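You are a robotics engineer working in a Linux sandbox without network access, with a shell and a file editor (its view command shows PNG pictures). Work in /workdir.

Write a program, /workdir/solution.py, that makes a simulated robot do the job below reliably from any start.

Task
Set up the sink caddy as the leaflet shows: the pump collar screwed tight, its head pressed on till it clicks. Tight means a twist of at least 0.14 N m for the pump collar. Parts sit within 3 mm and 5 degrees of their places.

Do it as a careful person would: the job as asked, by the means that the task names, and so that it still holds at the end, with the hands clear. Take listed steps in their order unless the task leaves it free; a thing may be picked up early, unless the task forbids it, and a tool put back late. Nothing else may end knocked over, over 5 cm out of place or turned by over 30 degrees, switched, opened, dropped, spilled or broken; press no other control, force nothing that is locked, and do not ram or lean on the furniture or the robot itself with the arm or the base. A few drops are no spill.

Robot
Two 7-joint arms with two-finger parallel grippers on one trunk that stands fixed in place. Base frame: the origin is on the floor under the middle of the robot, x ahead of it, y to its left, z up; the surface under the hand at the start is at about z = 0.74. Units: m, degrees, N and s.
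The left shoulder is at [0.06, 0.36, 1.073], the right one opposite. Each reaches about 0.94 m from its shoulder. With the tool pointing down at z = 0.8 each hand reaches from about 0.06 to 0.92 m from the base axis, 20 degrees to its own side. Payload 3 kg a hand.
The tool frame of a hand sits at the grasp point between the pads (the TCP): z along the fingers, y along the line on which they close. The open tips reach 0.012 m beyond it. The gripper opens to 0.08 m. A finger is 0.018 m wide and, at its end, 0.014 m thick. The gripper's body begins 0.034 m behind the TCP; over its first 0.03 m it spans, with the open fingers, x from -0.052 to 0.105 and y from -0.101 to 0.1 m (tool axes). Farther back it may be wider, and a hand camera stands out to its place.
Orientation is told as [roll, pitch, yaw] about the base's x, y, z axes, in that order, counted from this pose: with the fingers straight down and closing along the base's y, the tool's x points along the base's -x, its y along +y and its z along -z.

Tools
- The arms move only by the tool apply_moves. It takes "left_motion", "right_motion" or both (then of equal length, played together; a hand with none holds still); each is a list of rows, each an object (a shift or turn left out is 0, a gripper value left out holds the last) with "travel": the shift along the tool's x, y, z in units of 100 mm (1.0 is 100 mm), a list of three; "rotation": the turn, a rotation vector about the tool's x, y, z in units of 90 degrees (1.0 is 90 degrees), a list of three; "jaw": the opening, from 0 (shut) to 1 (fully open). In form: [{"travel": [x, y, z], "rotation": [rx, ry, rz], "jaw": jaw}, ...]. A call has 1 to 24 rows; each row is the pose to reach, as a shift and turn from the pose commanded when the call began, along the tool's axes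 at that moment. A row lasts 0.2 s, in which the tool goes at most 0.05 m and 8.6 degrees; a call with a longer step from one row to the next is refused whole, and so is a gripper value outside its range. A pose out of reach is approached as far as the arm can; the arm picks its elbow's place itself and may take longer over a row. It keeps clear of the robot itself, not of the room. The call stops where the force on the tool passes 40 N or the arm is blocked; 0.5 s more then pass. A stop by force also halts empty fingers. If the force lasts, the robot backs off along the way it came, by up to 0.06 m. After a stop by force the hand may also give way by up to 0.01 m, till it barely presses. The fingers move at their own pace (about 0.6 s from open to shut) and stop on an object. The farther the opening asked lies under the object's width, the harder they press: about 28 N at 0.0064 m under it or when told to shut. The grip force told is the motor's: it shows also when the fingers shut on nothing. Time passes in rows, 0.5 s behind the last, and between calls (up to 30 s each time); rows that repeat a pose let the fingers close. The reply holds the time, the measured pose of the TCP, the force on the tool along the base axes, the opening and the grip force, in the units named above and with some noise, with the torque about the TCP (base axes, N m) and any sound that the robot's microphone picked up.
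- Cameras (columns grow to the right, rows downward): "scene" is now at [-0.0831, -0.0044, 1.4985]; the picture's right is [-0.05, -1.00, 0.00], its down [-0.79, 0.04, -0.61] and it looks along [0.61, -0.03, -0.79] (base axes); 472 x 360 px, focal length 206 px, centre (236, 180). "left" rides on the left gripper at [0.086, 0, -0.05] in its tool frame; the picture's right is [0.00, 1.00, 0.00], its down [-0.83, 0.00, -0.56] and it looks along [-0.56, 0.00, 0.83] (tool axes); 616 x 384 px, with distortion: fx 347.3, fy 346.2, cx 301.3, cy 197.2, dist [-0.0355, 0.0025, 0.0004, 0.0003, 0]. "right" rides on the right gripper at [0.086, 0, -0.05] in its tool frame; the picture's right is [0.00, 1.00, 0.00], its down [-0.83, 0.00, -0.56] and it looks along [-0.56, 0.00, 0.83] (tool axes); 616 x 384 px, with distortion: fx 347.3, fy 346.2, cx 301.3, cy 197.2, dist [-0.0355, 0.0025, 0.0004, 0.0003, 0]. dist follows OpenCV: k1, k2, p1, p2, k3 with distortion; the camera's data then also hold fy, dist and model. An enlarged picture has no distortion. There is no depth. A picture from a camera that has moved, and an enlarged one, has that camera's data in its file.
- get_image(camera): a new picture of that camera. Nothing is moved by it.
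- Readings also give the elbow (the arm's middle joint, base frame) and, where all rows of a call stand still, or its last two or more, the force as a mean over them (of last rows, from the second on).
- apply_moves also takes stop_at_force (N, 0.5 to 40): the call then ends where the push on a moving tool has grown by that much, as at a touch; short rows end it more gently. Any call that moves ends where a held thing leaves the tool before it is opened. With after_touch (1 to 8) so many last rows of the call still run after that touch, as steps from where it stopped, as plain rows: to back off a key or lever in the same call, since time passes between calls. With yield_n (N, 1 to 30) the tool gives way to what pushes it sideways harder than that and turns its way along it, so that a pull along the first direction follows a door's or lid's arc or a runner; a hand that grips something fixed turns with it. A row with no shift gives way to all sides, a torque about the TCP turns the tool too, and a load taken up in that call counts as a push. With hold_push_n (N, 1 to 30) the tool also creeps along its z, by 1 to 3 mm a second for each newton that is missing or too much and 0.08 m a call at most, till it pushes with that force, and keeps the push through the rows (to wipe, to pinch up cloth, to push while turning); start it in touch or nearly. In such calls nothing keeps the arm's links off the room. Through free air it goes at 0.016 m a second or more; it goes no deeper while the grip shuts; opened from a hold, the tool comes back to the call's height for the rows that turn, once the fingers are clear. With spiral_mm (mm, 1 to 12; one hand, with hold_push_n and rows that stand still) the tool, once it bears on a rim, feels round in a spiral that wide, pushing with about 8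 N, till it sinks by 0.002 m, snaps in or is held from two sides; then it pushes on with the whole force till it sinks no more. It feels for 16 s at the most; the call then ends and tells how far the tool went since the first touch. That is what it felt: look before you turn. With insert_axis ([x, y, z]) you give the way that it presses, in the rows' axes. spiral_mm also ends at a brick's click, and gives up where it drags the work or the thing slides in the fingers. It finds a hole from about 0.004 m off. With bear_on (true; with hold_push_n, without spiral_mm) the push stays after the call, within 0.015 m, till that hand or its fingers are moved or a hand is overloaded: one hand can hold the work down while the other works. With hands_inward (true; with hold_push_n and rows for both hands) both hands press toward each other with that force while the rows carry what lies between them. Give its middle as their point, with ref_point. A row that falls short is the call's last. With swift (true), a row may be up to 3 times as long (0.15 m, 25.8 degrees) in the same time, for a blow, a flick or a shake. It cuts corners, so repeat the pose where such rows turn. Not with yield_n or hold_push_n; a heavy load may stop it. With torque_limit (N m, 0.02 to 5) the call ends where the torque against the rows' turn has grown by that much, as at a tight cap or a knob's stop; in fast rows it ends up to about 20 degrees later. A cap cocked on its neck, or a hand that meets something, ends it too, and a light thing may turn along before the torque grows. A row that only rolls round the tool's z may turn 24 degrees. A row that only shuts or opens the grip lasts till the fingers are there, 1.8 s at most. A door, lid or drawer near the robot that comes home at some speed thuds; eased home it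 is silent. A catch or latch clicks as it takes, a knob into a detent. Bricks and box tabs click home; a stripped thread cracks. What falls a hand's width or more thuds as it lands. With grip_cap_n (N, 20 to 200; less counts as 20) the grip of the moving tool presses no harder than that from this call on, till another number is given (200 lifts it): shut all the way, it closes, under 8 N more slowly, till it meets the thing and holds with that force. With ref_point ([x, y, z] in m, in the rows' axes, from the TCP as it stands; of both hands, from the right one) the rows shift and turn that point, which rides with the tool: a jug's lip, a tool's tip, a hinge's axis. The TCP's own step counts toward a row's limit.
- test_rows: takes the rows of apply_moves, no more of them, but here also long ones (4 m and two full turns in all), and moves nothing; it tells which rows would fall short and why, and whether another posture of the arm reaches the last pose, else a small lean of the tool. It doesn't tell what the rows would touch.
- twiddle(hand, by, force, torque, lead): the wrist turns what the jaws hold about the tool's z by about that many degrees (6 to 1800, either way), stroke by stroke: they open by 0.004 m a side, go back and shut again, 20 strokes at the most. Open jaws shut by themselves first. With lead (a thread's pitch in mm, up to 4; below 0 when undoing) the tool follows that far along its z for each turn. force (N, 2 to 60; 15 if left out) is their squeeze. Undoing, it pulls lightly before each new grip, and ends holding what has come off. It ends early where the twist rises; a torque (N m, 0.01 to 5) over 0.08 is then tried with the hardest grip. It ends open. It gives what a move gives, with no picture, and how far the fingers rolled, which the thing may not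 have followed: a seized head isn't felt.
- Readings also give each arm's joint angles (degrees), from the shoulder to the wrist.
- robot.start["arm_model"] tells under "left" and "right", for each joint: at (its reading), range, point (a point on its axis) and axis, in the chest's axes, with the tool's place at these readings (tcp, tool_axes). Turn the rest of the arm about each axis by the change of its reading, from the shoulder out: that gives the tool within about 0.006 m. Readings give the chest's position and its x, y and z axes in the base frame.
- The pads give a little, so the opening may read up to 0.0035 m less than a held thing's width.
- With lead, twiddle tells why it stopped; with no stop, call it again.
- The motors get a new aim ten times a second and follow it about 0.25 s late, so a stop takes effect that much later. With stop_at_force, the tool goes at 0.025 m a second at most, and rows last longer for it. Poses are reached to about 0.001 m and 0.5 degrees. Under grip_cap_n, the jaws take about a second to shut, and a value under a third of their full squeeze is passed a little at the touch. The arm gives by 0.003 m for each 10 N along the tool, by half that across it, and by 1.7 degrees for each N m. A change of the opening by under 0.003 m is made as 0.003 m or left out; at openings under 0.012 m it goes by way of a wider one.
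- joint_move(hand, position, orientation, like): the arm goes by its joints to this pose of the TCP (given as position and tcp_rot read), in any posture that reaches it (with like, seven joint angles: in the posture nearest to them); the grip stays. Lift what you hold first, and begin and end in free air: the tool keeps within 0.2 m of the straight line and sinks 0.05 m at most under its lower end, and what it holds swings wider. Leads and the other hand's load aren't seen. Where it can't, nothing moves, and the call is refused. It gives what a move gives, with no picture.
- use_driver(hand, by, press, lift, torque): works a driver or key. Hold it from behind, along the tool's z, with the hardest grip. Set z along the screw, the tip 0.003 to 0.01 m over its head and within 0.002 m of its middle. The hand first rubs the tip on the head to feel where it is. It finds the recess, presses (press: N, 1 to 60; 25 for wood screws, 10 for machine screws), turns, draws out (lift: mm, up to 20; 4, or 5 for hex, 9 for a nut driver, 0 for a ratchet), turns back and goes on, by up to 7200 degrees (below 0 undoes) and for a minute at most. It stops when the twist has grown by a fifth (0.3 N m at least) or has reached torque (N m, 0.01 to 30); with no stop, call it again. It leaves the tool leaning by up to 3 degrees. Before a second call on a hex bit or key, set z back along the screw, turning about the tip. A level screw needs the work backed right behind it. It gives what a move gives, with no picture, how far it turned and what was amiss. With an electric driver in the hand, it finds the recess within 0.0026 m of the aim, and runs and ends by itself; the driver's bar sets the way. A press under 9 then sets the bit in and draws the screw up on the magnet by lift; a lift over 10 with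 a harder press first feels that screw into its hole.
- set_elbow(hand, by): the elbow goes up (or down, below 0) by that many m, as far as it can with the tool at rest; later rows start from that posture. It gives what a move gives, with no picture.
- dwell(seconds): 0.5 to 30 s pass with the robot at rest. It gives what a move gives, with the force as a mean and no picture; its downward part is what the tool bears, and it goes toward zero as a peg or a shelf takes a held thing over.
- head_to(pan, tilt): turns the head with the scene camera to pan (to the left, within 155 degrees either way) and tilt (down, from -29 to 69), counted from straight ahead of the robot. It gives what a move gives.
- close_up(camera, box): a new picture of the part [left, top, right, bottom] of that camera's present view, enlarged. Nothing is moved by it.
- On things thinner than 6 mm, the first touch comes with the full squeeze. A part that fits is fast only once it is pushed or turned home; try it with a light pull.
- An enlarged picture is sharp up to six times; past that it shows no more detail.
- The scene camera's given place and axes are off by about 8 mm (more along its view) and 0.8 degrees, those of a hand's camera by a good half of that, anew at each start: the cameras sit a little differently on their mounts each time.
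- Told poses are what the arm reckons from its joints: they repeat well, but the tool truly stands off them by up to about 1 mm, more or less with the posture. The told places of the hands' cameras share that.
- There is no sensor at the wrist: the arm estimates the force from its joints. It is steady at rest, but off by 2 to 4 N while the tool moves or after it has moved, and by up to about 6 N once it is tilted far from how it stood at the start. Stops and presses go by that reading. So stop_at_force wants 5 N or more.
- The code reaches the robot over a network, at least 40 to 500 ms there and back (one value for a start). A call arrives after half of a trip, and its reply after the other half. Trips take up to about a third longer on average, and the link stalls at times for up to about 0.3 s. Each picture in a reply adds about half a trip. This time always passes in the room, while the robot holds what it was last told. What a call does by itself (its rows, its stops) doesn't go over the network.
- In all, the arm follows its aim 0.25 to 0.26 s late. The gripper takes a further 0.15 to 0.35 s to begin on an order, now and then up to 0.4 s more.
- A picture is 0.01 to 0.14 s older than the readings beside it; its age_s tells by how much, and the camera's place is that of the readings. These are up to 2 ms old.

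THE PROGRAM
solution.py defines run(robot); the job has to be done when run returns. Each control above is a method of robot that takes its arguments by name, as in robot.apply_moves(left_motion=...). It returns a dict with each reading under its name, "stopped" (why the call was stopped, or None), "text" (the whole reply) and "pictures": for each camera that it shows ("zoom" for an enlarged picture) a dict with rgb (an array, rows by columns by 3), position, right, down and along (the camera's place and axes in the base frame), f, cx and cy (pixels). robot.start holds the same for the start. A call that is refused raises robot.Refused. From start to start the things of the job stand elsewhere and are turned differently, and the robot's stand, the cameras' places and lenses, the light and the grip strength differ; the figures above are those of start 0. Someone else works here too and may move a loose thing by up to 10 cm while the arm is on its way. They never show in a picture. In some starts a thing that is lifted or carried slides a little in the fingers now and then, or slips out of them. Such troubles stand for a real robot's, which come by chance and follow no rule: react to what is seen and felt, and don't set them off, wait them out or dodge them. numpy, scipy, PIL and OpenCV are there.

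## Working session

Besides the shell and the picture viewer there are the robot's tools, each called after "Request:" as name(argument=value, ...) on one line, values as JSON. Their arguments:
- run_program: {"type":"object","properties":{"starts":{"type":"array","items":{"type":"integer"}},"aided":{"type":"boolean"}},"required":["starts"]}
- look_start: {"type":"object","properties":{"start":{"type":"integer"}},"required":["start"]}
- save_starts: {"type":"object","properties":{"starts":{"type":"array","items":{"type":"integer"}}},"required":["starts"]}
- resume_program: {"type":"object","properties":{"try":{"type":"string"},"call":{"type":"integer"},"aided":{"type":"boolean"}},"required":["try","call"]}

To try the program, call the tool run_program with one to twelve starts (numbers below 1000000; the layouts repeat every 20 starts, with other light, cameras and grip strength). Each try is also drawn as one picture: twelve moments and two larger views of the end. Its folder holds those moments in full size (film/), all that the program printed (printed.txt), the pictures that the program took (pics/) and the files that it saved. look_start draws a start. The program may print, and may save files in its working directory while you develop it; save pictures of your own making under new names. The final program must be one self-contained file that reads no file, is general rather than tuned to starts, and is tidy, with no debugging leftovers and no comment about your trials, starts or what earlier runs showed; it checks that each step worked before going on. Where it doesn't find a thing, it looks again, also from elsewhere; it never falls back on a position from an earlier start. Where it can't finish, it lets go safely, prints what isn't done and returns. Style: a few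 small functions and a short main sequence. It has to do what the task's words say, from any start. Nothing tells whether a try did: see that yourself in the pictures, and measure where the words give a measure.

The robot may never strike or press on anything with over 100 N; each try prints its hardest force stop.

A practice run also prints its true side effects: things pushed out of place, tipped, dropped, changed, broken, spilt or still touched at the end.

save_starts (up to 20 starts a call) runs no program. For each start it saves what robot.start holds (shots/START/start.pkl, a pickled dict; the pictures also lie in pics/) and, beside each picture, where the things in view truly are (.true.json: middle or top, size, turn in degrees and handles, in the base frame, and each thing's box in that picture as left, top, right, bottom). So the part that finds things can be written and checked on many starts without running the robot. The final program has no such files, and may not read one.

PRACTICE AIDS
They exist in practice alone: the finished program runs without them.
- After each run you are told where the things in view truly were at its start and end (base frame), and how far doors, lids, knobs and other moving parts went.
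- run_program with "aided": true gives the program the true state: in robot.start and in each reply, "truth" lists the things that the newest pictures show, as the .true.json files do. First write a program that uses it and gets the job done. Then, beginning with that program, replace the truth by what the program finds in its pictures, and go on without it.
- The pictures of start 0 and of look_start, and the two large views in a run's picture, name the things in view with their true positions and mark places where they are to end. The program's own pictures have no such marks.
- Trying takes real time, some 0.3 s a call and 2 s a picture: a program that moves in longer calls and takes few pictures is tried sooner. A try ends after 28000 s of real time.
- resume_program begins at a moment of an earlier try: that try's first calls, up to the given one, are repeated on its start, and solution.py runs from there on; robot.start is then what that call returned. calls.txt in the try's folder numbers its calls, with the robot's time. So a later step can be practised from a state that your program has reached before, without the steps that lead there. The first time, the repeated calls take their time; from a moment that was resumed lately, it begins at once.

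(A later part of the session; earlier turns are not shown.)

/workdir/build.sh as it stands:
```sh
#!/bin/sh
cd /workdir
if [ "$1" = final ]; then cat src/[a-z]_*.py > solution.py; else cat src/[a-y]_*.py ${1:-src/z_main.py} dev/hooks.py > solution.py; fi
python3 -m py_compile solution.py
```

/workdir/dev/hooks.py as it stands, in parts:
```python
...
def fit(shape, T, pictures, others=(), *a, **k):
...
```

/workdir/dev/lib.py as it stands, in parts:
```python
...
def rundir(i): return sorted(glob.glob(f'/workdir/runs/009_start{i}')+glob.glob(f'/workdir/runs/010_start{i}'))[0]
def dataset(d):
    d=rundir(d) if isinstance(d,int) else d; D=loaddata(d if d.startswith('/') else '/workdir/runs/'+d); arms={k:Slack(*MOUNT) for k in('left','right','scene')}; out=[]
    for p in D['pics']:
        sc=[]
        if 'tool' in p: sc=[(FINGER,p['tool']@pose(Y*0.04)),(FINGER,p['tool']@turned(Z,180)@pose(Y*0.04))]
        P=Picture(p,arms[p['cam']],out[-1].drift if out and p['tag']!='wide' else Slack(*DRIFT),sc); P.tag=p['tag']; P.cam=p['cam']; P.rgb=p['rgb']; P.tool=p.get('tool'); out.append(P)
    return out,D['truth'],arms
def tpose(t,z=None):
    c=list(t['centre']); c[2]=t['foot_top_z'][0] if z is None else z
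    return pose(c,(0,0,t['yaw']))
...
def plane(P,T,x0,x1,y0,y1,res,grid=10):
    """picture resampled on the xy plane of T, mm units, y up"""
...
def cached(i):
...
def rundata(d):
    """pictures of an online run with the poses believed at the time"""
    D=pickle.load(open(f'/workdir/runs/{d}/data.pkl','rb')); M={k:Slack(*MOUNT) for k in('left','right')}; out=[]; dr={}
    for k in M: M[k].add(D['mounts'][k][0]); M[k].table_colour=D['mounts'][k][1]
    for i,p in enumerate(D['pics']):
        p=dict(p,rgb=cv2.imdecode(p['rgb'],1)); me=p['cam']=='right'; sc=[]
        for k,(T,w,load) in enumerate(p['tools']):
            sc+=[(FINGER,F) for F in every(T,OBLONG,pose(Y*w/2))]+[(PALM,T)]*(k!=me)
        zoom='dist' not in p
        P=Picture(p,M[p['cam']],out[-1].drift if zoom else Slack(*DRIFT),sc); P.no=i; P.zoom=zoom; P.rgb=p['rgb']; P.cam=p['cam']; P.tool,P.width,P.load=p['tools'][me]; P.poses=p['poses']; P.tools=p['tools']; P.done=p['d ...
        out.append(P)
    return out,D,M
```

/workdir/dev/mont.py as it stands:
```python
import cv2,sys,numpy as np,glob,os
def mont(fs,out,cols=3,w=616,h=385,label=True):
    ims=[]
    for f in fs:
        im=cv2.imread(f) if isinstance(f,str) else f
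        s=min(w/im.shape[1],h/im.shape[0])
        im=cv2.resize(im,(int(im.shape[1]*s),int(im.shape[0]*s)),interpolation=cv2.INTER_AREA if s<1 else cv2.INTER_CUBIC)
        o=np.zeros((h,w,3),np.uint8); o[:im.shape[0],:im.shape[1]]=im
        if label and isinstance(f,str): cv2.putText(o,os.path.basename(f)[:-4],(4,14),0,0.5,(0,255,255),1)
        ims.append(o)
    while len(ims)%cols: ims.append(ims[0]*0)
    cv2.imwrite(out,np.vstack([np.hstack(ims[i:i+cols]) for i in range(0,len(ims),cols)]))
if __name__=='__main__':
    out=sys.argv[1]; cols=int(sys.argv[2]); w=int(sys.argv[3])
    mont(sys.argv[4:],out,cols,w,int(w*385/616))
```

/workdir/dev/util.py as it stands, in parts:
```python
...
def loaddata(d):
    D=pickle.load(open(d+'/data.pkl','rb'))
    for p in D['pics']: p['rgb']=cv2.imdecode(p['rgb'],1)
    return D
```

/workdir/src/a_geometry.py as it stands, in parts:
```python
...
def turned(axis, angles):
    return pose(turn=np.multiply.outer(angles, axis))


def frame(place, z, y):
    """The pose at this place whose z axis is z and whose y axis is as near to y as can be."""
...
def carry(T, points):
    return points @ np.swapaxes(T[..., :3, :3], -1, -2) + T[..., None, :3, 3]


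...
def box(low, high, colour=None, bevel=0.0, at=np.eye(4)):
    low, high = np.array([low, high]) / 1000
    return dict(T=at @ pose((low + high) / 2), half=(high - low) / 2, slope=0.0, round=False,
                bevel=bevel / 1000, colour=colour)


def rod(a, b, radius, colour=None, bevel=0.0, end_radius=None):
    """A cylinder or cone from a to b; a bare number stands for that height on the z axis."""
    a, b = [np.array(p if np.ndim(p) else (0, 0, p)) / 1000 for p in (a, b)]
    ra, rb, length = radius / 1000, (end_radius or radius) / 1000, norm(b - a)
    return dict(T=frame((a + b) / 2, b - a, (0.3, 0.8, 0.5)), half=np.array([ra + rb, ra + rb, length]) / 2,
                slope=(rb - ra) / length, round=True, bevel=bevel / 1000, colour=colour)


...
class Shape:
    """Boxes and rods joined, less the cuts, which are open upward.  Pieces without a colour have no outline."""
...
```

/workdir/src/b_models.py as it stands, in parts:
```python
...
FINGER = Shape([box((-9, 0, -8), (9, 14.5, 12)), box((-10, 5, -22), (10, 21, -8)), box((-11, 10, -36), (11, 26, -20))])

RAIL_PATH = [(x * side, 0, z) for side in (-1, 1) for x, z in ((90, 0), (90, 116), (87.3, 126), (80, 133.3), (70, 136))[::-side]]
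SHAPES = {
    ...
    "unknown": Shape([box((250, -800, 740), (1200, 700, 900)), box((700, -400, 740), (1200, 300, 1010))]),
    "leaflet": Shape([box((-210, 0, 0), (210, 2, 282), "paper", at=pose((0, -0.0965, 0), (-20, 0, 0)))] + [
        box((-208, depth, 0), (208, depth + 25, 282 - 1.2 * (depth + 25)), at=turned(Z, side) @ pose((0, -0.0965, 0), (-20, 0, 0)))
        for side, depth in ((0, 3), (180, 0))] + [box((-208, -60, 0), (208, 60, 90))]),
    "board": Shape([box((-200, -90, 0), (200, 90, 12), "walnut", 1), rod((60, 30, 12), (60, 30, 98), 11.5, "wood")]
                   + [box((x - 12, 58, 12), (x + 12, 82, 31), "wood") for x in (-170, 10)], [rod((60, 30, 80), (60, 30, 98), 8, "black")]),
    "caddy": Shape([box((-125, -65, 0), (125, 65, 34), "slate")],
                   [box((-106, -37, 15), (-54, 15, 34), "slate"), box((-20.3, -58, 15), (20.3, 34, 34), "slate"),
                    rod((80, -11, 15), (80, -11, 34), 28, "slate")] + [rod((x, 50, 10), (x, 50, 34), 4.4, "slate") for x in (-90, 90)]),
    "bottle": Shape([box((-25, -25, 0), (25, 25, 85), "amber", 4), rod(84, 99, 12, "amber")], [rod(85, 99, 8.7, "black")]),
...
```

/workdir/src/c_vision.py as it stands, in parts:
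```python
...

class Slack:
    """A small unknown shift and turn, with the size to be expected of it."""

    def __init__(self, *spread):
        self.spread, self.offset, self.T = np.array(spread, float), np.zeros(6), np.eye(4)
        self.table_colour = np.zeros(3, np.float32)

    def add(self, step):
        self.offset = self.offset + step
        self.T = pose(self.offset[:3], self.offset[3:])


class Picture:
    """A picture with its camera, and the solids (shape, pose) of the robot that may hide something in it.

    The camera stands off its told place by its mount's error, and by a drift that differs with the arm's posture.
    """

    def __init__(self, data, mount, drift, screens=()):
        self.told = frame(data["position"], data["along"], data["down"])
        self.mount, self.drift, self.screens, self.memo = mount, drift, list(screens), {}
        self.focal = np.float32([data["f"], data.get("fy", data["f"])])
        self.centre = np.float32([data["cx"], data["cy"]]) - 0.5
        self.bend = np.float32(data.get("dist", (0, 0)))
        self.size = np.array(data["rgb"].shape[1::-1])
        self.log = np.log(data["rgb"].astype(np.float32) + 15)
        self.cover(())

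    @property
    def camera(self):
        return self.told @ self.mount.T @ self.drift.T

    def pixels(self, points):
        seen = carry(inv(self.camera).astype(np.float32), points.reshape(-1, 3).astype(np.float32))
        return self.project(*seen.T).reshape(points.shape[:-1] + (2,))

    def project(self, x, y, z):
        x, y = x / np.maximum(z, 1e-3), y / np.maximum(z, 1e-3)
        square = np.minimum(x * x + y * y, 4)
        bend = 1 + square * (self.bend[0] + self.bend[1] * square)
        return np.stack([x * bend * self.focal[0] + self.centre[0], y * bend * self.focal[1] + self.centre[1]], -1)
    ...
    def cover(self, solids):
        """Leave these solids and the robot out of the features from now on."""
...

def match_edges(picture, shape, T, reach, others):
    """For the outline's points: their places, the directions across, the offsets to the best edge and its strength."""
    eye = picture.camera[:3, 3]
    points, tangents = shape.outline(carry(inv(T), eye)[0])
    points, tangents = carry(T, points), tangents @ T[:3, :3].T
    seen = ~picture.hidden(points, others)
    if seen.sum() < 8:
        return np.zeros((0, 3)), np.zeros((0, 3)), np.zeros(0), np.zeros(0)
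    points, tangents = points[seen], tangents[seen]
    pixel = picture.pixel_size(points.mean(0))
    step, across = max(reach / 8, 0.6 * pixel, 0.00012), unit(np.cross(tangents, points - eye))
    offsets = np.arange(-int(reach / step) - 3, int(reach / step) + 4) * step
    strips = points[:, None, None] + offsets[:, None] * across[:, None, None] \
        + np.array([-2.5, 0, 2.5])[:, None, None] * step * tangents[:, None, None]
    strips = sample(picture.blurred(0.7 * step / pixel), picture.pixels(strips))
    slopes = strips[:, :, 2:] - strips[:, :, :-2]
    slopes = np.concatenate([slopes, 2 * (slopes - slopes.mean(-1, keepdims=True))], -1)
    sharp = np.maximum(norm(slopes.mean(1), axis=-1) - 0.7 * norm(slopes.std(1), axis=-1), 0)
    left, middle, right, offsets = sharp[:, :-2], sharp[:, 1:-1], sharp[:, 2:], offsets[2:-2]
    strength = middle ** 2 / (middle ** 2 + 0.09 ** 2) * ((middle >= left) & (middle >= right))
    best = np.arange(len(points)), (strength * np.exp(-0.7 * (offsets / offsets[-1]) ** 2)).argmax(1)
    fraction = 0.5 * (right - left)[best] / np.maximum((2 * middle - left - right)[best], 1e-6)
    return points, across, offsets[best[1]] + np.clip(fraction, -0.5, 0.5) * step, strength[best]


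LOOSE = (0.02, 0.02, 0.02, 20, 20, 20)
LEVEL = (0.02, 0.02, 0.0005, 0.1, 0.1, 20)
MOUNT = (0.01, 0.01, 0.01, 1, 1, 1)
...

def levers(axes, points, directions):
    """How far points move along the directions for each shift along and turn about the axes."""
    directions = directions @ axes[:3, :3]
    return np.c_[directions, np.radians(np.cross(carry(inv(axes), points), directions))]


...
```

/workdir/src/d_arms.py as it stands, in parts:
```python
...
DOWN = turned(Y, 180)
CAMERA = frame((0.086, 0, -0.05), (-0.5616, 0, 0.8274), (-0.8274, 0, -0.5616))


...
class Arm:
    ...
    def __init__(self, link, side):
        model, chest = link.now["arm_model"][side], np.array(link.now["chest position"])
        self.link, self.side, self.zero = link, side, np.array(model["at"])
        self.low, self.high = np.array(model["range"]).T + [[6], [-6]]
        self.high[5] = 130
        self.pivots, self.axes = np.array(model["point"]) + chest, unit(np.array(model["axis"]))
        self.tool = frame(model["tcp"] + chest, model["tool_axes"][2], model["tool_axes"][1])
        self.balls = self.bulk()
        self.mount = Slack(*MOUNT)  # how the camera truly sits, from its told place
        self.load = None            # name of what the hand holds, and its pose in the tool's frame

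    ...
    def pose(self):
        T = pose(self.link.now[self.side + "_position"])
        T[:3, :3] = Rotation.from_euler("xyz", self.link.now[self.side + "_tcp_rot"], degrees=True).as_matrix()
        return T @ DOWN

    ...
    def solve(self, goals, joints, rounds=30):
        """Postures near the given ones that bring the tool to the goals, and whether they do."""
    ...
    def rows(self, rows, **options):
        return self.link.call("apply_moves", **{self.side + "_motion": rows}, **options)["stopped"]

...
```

View /workdir/dev/m.png

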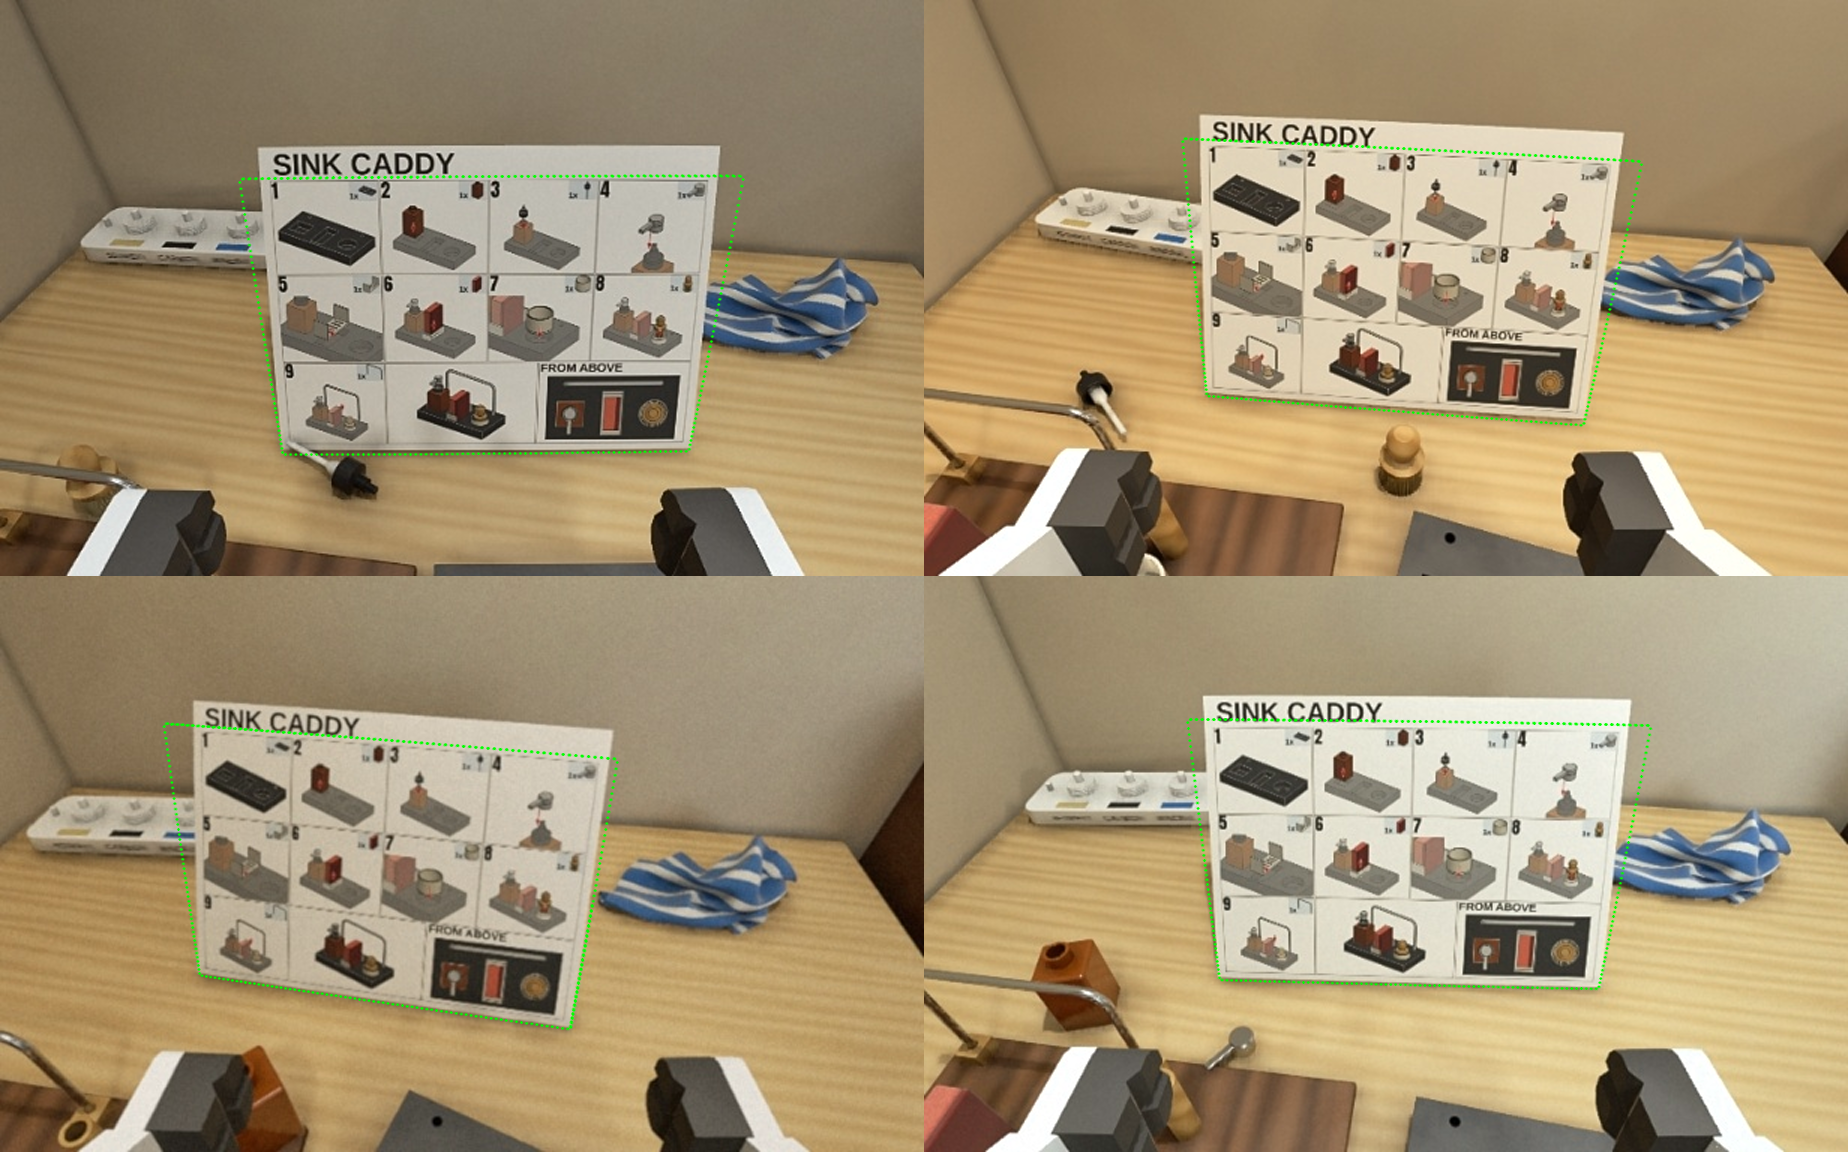

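```bash
cd /workdir/dev && export OPENBLAS_NUM_THREADS=1 && cat > t20.py <<'E'
from lib import *
# leaflet
S=[]
for i in (0,2,6,12):
    Ps,D,M=rundata('011_start%d'%i); tr=loaddata(rundir(i))['truth']; S.append((Ps[2],tpose(tr['caddy leaflet'])))
for th,L in ((26.8,297),(28,300),(30,306),(30,297),(32,312),(25,292)):
    sh=Shape([box((-210,0,0),(210,2,L),'paper',at=pose((0,-0.0965,0),(-th,0,0)))])
    r=[fit(sh,T,[P],reach=0.008,give=LEVEL,free=()) for P,T in S]
    print(th,L,[(round(s,2),((T1-T)[:2,3]*1000).round(1).tolist()) for (T1,s),(P,T) in zip(r,S)])
P,T=S[0]; a=plane(P,T@pose((0,-0.0965,0),(-26.8,0,0))@pose(turn=(90,0,0)),-230,230,-10,320,0.5,20)
ims=[a]
for i in (3,8,15):
    Ps,tr,C=cached(i); P=[p for p in Ps if p.tag=='wide'][0]
    ims.append(plane(P,P.tool@frame((0.009,0,0),X,Z),-70,70,-25,25,0.15,5))
ims.append(cv2.resize(P.rgb[280:,60:540,::-1],None,fx=2,fy=2,interpolation=cv2.INTER_CUBIC))
W=max(i.shape[1] for i in ims); ims=[np.pad(i,((0,0),(0,W-i.shape[1]),(0,0))) for i in ims]
A=np.vstack([ims[0],ims[4]]);B=np.vstack(ims[1:4]);H=max(len(A),len(B))
cv2.imwrite('m.png',np.hstack([np.pad(x,((0,H-len(x)),(0,0),(0,0))) for x in (A,B)]))
E
python3 t20.py
```

```text
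26.8 297 [(0.37, [4.2, 0.8]), (0.32, [6.1, 2.5]), (0.36, [2.4, -0.7]), (0.29, [2.6, 1.6])]
28 300 [(0.31, [4.3, 1.2]), (0.3, [6.1, 1.2]), (0.35, [2.4, -1.0]), (0.31, [2.6, 2.0])]
30 306 [(0.65, [0.9, -2.0]), (0.59, [2.2, -0.7]), (0.69, [-2.8, -0.2]), (0.61, [-1.9, -1.4])]
30 297 [(0.43, [4.8, -3.2]), (0.42, [6.3, -1.8]), (0.46, [2.4, -1.3]), (0.38, [2.9, -2.2])]
32 312 [(0.54, [-10.0, -1.3]), (0.3, [2.4, -1.4]), (0.4, [2.4, -2.0]), (0.42, [3.2, -4.9])]
25 292 [(0.28, [4.3, 0.2]), (0.3, [6.1, 2.1]), (0.32, [2.4, -0.3]), (0.3, [2.7, 0.8])]
```

View /workdir/dev/m.png

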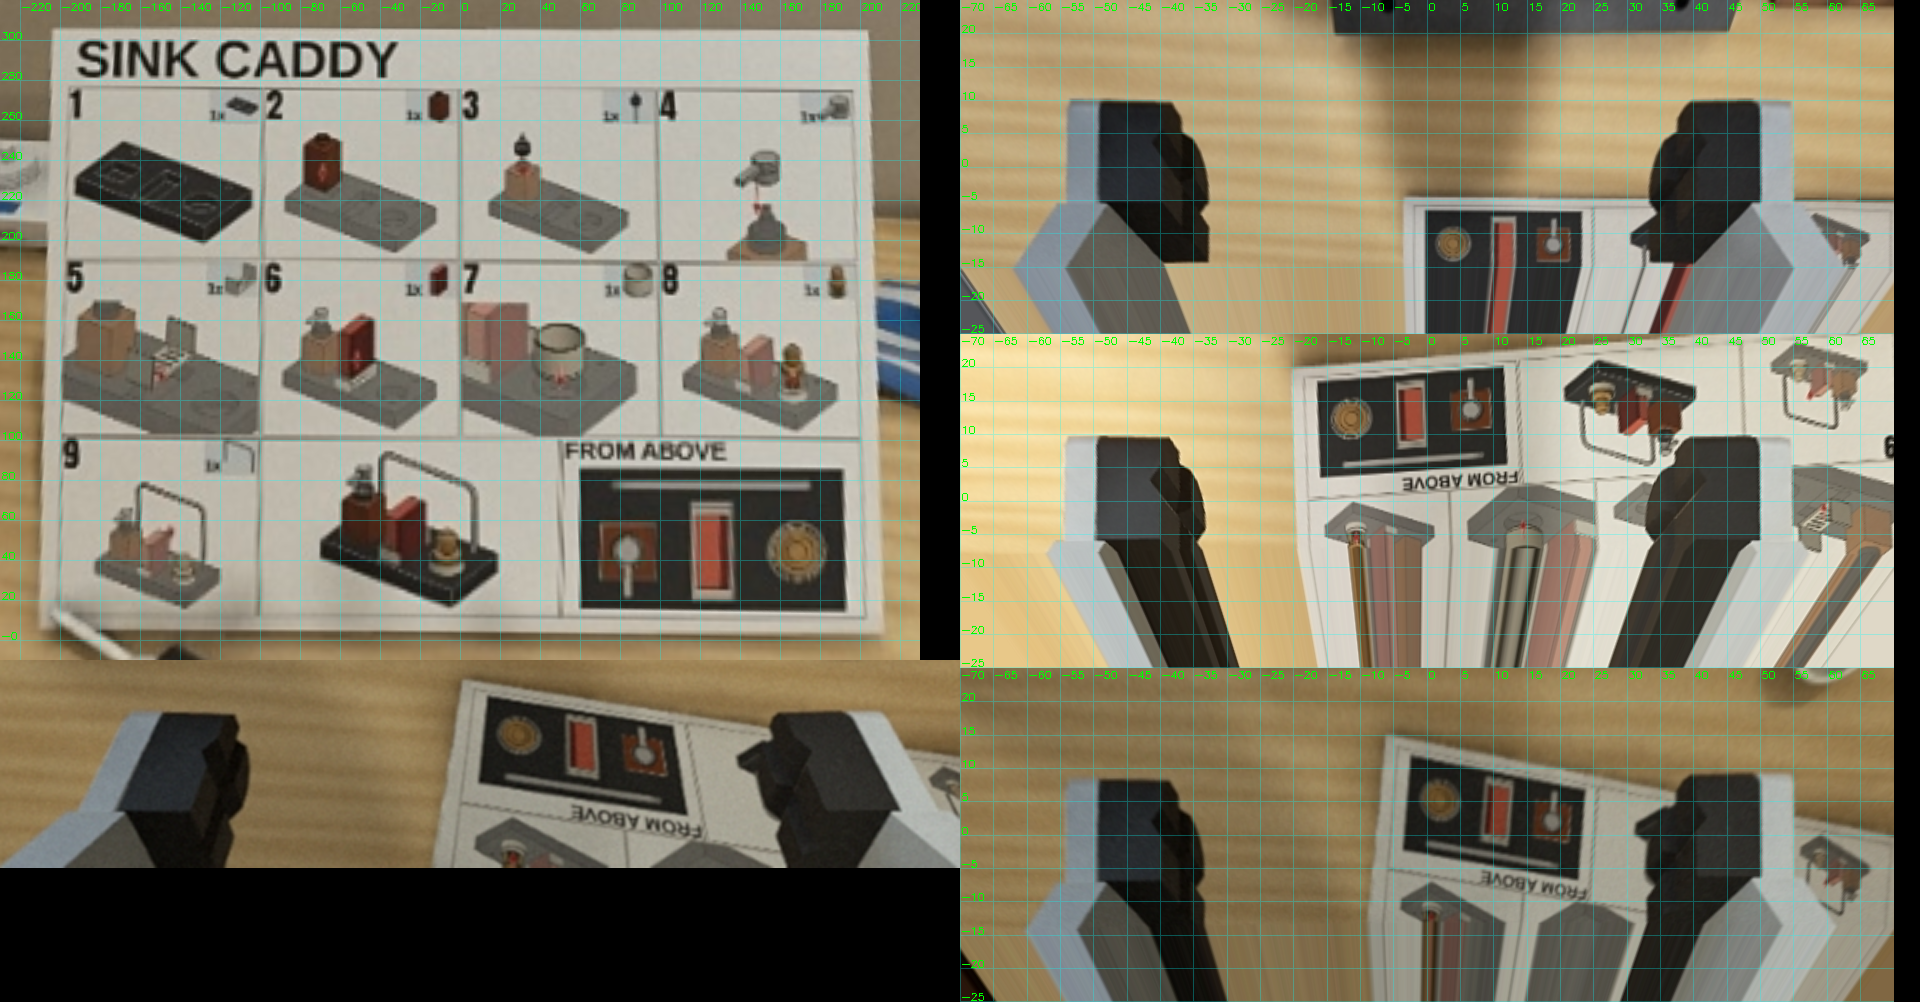

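```bash
cd /workdir && git init -q 2>/dev/null; git add -A src dev/*.py build.sh >/dev/null 2>&1; git commit -qm "first online" ; python3 - <<'E'
s=open('src/c_vision.py').read()
a=s.index('class Slack:'); b=s.index('    def pixels(self, points):')
s=s[:a]+'''class Slack:
    """A small unknown shift and turn of a pose, with the size to be expected of it."""

    def __init__(self, spread, base=np.eye(4)):
        self.spread, self.offset, self.base, self.T = np.array(spread, float), np.zeros(6), base, base

    def add(self, step):
        self.offset = self.offset + step
        self.T = pose(self.offset[:3], self.offset[3:]) @ self.base


FIXED = (1e-6,) * 6
LOOSE = (0.02, 0.02, 0.02, 20, 20, 20)
LEVEL = (0.02, 0.02, 0.0005, 0.1, 0.1, 20)
MOUNT = (0.01, 0.01, 0.01, 1, 1, 1)
DRIFT = (0.001, 0.001, 0.001, 0.08, 0.08, 0.08)


class Mount(Slack):
    """How a camera sits on its hand, and what the table looks like in it."""
    table_colour = np.zeros(3, np.float32)


class Picture:
    """A picture from a hand's camera, with the solids (shape, pose) of the robot that may hide something in it.

    The hand stands off its told pose by a drift that differs with the arm's posture.
    """

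    def __init__(self, data, tool, mount, drift, screens=()):
        self.data, self.tool, self.mount, self.drift, self.screens, self.memo = data, tool, mount, drift, list(screens), {}
        self.focal = np.float32([data["f"], data.get("fy", data["f"])])
        self.centre = np.float32([data["cx"], data["cy"]]) - 0.5
        self.bend = np.float32(data.get("dist", (0, 0)))
        self.size = np.array(data["rgb"].shape[1::-1])
        self.log = np.log(data["rgb"].astype(np.float32) + 15)
        self.cover(())

    @property
    def camera(self):
        return self.tool @ self.drift.T @ self.mount.T

    def from_hand(self):
        """The same picture with the tool's frame for a world."""
        return Picture(self.data, np.eye(4), self.mount, Slack(FIXED))

'''+s[b:]
a=s.index('LOOSE = (0.02, 0.02, 0.02, 20, 20, 20)\nLEVEL',s.index('def match_edges')); b=s.index('def levers(')
s=s[:a]+'''class Guess:
    """A model at a pose, the pictures that show it, and how far it may shift along and turn about the given axes."""

    def __init__(self, shape, T, pictures, give=FIXED, axes=np.eye(4)):
        self.shape, self.T, self.pictures, self.slack, self.axes, self.score = shape, T, pictures, Slack(give), axes, 0.0

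    @property
    def pivot(self):
        return frame(carry(self.T, self.shape.middle)[0], self.axes[:3, 2], self.axes[:3, 1])

    def equations(self, slacks, reach, others):
        """For each point of the outline: how the slacks move it, how far off its edge lies and how strong that is."""
        out = [np.zeros((0, 6 * len(slacks) + 2))]
        for picture in self.pictures:
            points, across, offsets, strengths = match_edges(picture, self.shape, self.T, reach, others)
            own, of_camera = levers(self.pivot, points, across), levers(picture.tool, points, -across)
            out.append(np.column_stack([own if slack is self.slack else of_camera * (slack in (picture.mount, picture.drift))
                                        for slack in slacks] + [offsets, strengths]))
        return np.vstack(out)


def adjust(guesses, others=(), reach=0.005, free=None):
    """Move the guesses till their outlines lie on the edges; each one's score tells how much of its outline does.

    The slacks in free (if not given, the drifts of the pictures) are fitted too.
    """
    free = [picture.drift for guess in guesses for picture in guess.pictures] if free is None else free
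    slacks, finest = [guess.slack for guess in guesses] + list(dict.fromkeys(free)), 0.0007
    spread = np.concatenate([slack.spread for slack in slacks])
    for reach in np.r_[reach, np.geomspace(reach, finest, 2 + int(2 * np.log2(reach / finest)))]:
        parts = [guess.equations(slacks, reach, list(others) + [(g.shape, g.T) for g in guesses if g is not guess]) for guess in guesses]
        rows, (offsets, strengths) = np.vstack(parts)[:, :-2], np.vstack(parts)[:, -2:].T
        step, pull = np.zeros(len(spread)), np.concatenate([slack.offset for slack in slacks]) / spread ** 2
        for scale in reach * np.array([0.7, 0.5, 0.35, 0.3]):
            weighted = rows.T * strengths / (1 + ((offsets - rows @ step) / scale) ** 2) ** 2 / (25 * scale ** 2)
            step = np.linalg.solve(weighted @ rows + np.diag(spread ** -2), weighted @ offsets - pull)
        for slack, shift in zip(slacks, step.reshape(-1, 6)):
            slack.add(shift)
        for guess, shift, part in zip(guesses, step.reshape(-1, 6), parts):
            guess.T = guess.pivot @ pose(shift[:3], shift[3:]) @ inv(guess.pivot) @ guess.T
            guess.score = (part[:, -1] * np.exp(-((part[:, -2] - part[:, :-2] @ step) / 0.0008) ** 2)).sum() / (len(part) + 10)
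    return guesses


def fit(shape, T, pictures, others=(), reach=0.005, give=LOOSE, free=None):
    """The pose and the score of a single guess, once it is adjusted."""
    guess, = adjust([Guess(shape, T, pictures, give)], others, reach, free)
    return guess.T, guess.score


'''+s[b:]
open('src/c_vision.py','w').write(s)

s=open('src/b_models.py').read()
a=s.index('    "leaflet": Shape('); b=s.index('    "board": Shape(')
s=s[:a]+'''    "leaflet": Shape([box((-210, 0, 0), (210, 2, 306), "paper", at=SHEET), box((-208, -20, 0), (208, 95, 110)),
                      box((-208, 2, 0), (208, 30, 300), at=SHEET), box((-208, 30, 0), (208, 95, 250))]),
'''+s[b:]
s=s.replace('RAIL_PATH =','''TIPS = Shape([box((8, 49.5 * side - 2.25 + 2.25 * side, -6), (9, 49.5 * side + 2.25 + 2.25 * side, 9.5), "white") for side in (-1, 1)]
             + [box((7, 44 * side - 5.5, -6), (8, 44 * side + 5.5, 9.5), "black") for side in (-1, 1)])

SHEET = pose((0, -0.0965, 0), (-30, 0, 0))
RAIL_PATH =''')
s=s.replace('''[box((-106, -37, 15), (-54, 15, 34), "slate"), box((-20.3, -58, 15), (20.3, 34, 34), "slate"),
                    rod((80, -11, 15), (80, -11, 34), 28, "slate")]''','''[box((-106, -37, 14), (-54, 15, 34), "slate"), box((-20.3, -58, 14), (20.3, 34, 34), "slate"),
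                    rod((80, -11, 14), (80, -11, 34), 28, "slate")]''')
open('src/b_models.py','w').write(s)

s=open('src/d_arms.py').read()
s=s.replace('''CAMERA = frame((0.086, 0, -0.05), (-0.5616, 0, 0.8274), (-0.8274, 0, -0.5616))
''','')
s=s.replace('''        self.mount = Slack(*MOUNT)  # how the camera truly sits, from its told place
        self.load = None            # name''','''        camera = link.now["pictures"][side]
        self.mount = Mount(MOUNT, inv(self.pose) @ frame(camera["position"], camera["along"], camera["down"]))
        self.load = None  # name''')
open('src/d_arms.py','w').write(s)

s=open('dev/lib.py').read()
a=s.index('def dataset(d):'); b=s.index('def tpose(')
s=s[:a]+'''CAMERA = frame((0.0863, 0, -0.051), (-0.5616, 0, 0.8274), (-0.8274, 0, -0.5616))
def dataset(d):
    d=rundir(d) if isinstance(d,int) else d; D=loaddata(d if d.startswith('/') else '/workdir/runs/'+d); arms={k:Mount(MOUNT,CAMERA) for k in('left','right')}; out=[]
    for p in D['pics']:
        if p['cam']=='scene': continue
        tool=p['tool'] if 'tool' in p else out[-1].tool
        sc=[(FINGER,tool@pose(Y*0.04)),(FINGER,tool@turned(Z,180)@pose(Y*0.04))]
        P=Picture(p,tool,arms[p['cam']],out[-1].drift if out and p['tag']!='wide' else Slack(DRIFT),sc); P.tag=p['tag']; P.cam=p['cam']; P.rgb=p['rgb']; out.append(P)
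    return out,D['truth'],arms
'''+s[b:]
s=s.replace("M={k:Slack(*MOUNT) for k in('left','right')}","M={k:Mount(MOUNT,D['mounts'][k][2]) for k in('left','right')}").replace("P=Picture(p,M[p['cam']],out[-1].drift if zoom else Slack(*DRIFT),sc)","P=Picture(p,p['tools'][me][0],M[p['cam']],out[-1].drift if zoom else Slack(DRIFT),sc)")
open('dev/lib.py','w').write(s)
E
cd dev; cat fake.py; rm cache/cal*; export OPENBLAS_NUM_THREADS=1; cat > t21.py <<'E'
from lib import *
Ps,tr,arms=dataset(3)
for P in Ps[:8]: print(P.tag,P.cam,(inv(P.tool@CAMERA)@frame(P.data['position'],P.data['along'],P.data['down']))[:3].round(4).tolist() if P.tag!='wide' else '')
out=[]
for i in range(20):
    Ps,tr,C=cached(i)
    for side in('left','right'):
        W=[P.from_hand() for P in Ps if P.cam==side and P.tag=='wide'][:4]
        T,s=fit(TIPS,np.eye(4),W,reach=0.003,give=(0.003,0.003,0.003,0.01,0.01,0.01),free=())
        out.append(np.r_[T[:3,3]*1000,s,W[0].mount.offset*[1000,1000,1000,1,1,1]])
out=np.array(out); print(out.round(1)[:12]); print(np.median(out,0),out.std(0),np.abs(out).max(0))
E
python3 t21.py
```

```text
import pickle, numpy as np
class Fake:
    class Refused(Exception): pass
    def __init__(s,i): s.start=pickle.load(open(f'/workdir/shots/{i}/start.pkl','rb'))
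wide right 
wide left 
wide right 
sink caddy right [[1.0, -0.0007, -0.0009, 0.0001], [0.0007, 1.0, 0.0008, 0.0001], [0.0009, -0.0008, 1.0, -0.0001]]
wide right 
sink caddy right [[1.0, -0.0008, -0.0011, 0.0004], [0.0008, 1.0, 0.0016, -0.0], [0.0011, -0.0016, 1.0, -0.0003]]
wide right 
sink caddy right [[1.0, -0.0056, -0.0018, 0.0006], [0.0056, 1.0, 0.0027, -0.0005], [0.0018, -0.0027, 1.0, 0.0006]]
[[ 0.3 -0.4  0.1  0.5 -0.8  1.6  1.  -0.1  0.3 -0.1]
 [-0.1  0.1  0.2  0.7 -1.2  2.6  6.6  0.   0.   0.2]
 [-0.4  0.1  0.4  0.5  0.5  1.2  1.9 -0.2 -0.2  0. ]
 [-0.5  0.4  0.6  0.6  6.5  0.7 -4.9 -0.5 -0.4  0.1]
 [-0.3 -0.2  0.2  0.6  2.1  0.5 -4.3 -0.1  0.  -0.3]
 [-0.4  0.2  0.4  0.6 -2.2  2.9 -1.   0.1  0.2 -0.2]
 [ 0.4 -0.2  0.1  0.6  1.7 -3.5  4.4  0.2  0.1  0.1]
 [-0.5  0.1  0.3  0.6  3.1 -0.5 -6.1 -0.   0.2 -0.1]
 [ 0.1 -0.5  0.4  0.5  2.4  2.2 -1.8 -0.1  0.2 -0.3]
 [-0.4  0.1  0.   0.6 -0.9 -3.8 -3.1  0.3  0.1 -0.2]
 [ 0.2 -0.6  0.9  0.6 -0.7  1.6 -3.4  0.1  0.1 -0.4]
 [-0.3  0.3  0.6  0.6 10.6 -2.6 -4.5  0.   0.1  0.3]]
[-0.1122  0.0749  0.214   0.5673 -0.7692 -0.5477 -1.004  -0.0058 -0.0259 -0.073 ] [0.2318 0.386  0.3045 0.028  3.8653 2.3436 5.036  0.3121 0.2556 0.2841] [ 0.5534  0.9427  0.9359  0.6582 10.5977  5.9394 10.8482  0.7818  0.625   0.9107]bash: git: command not found
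```

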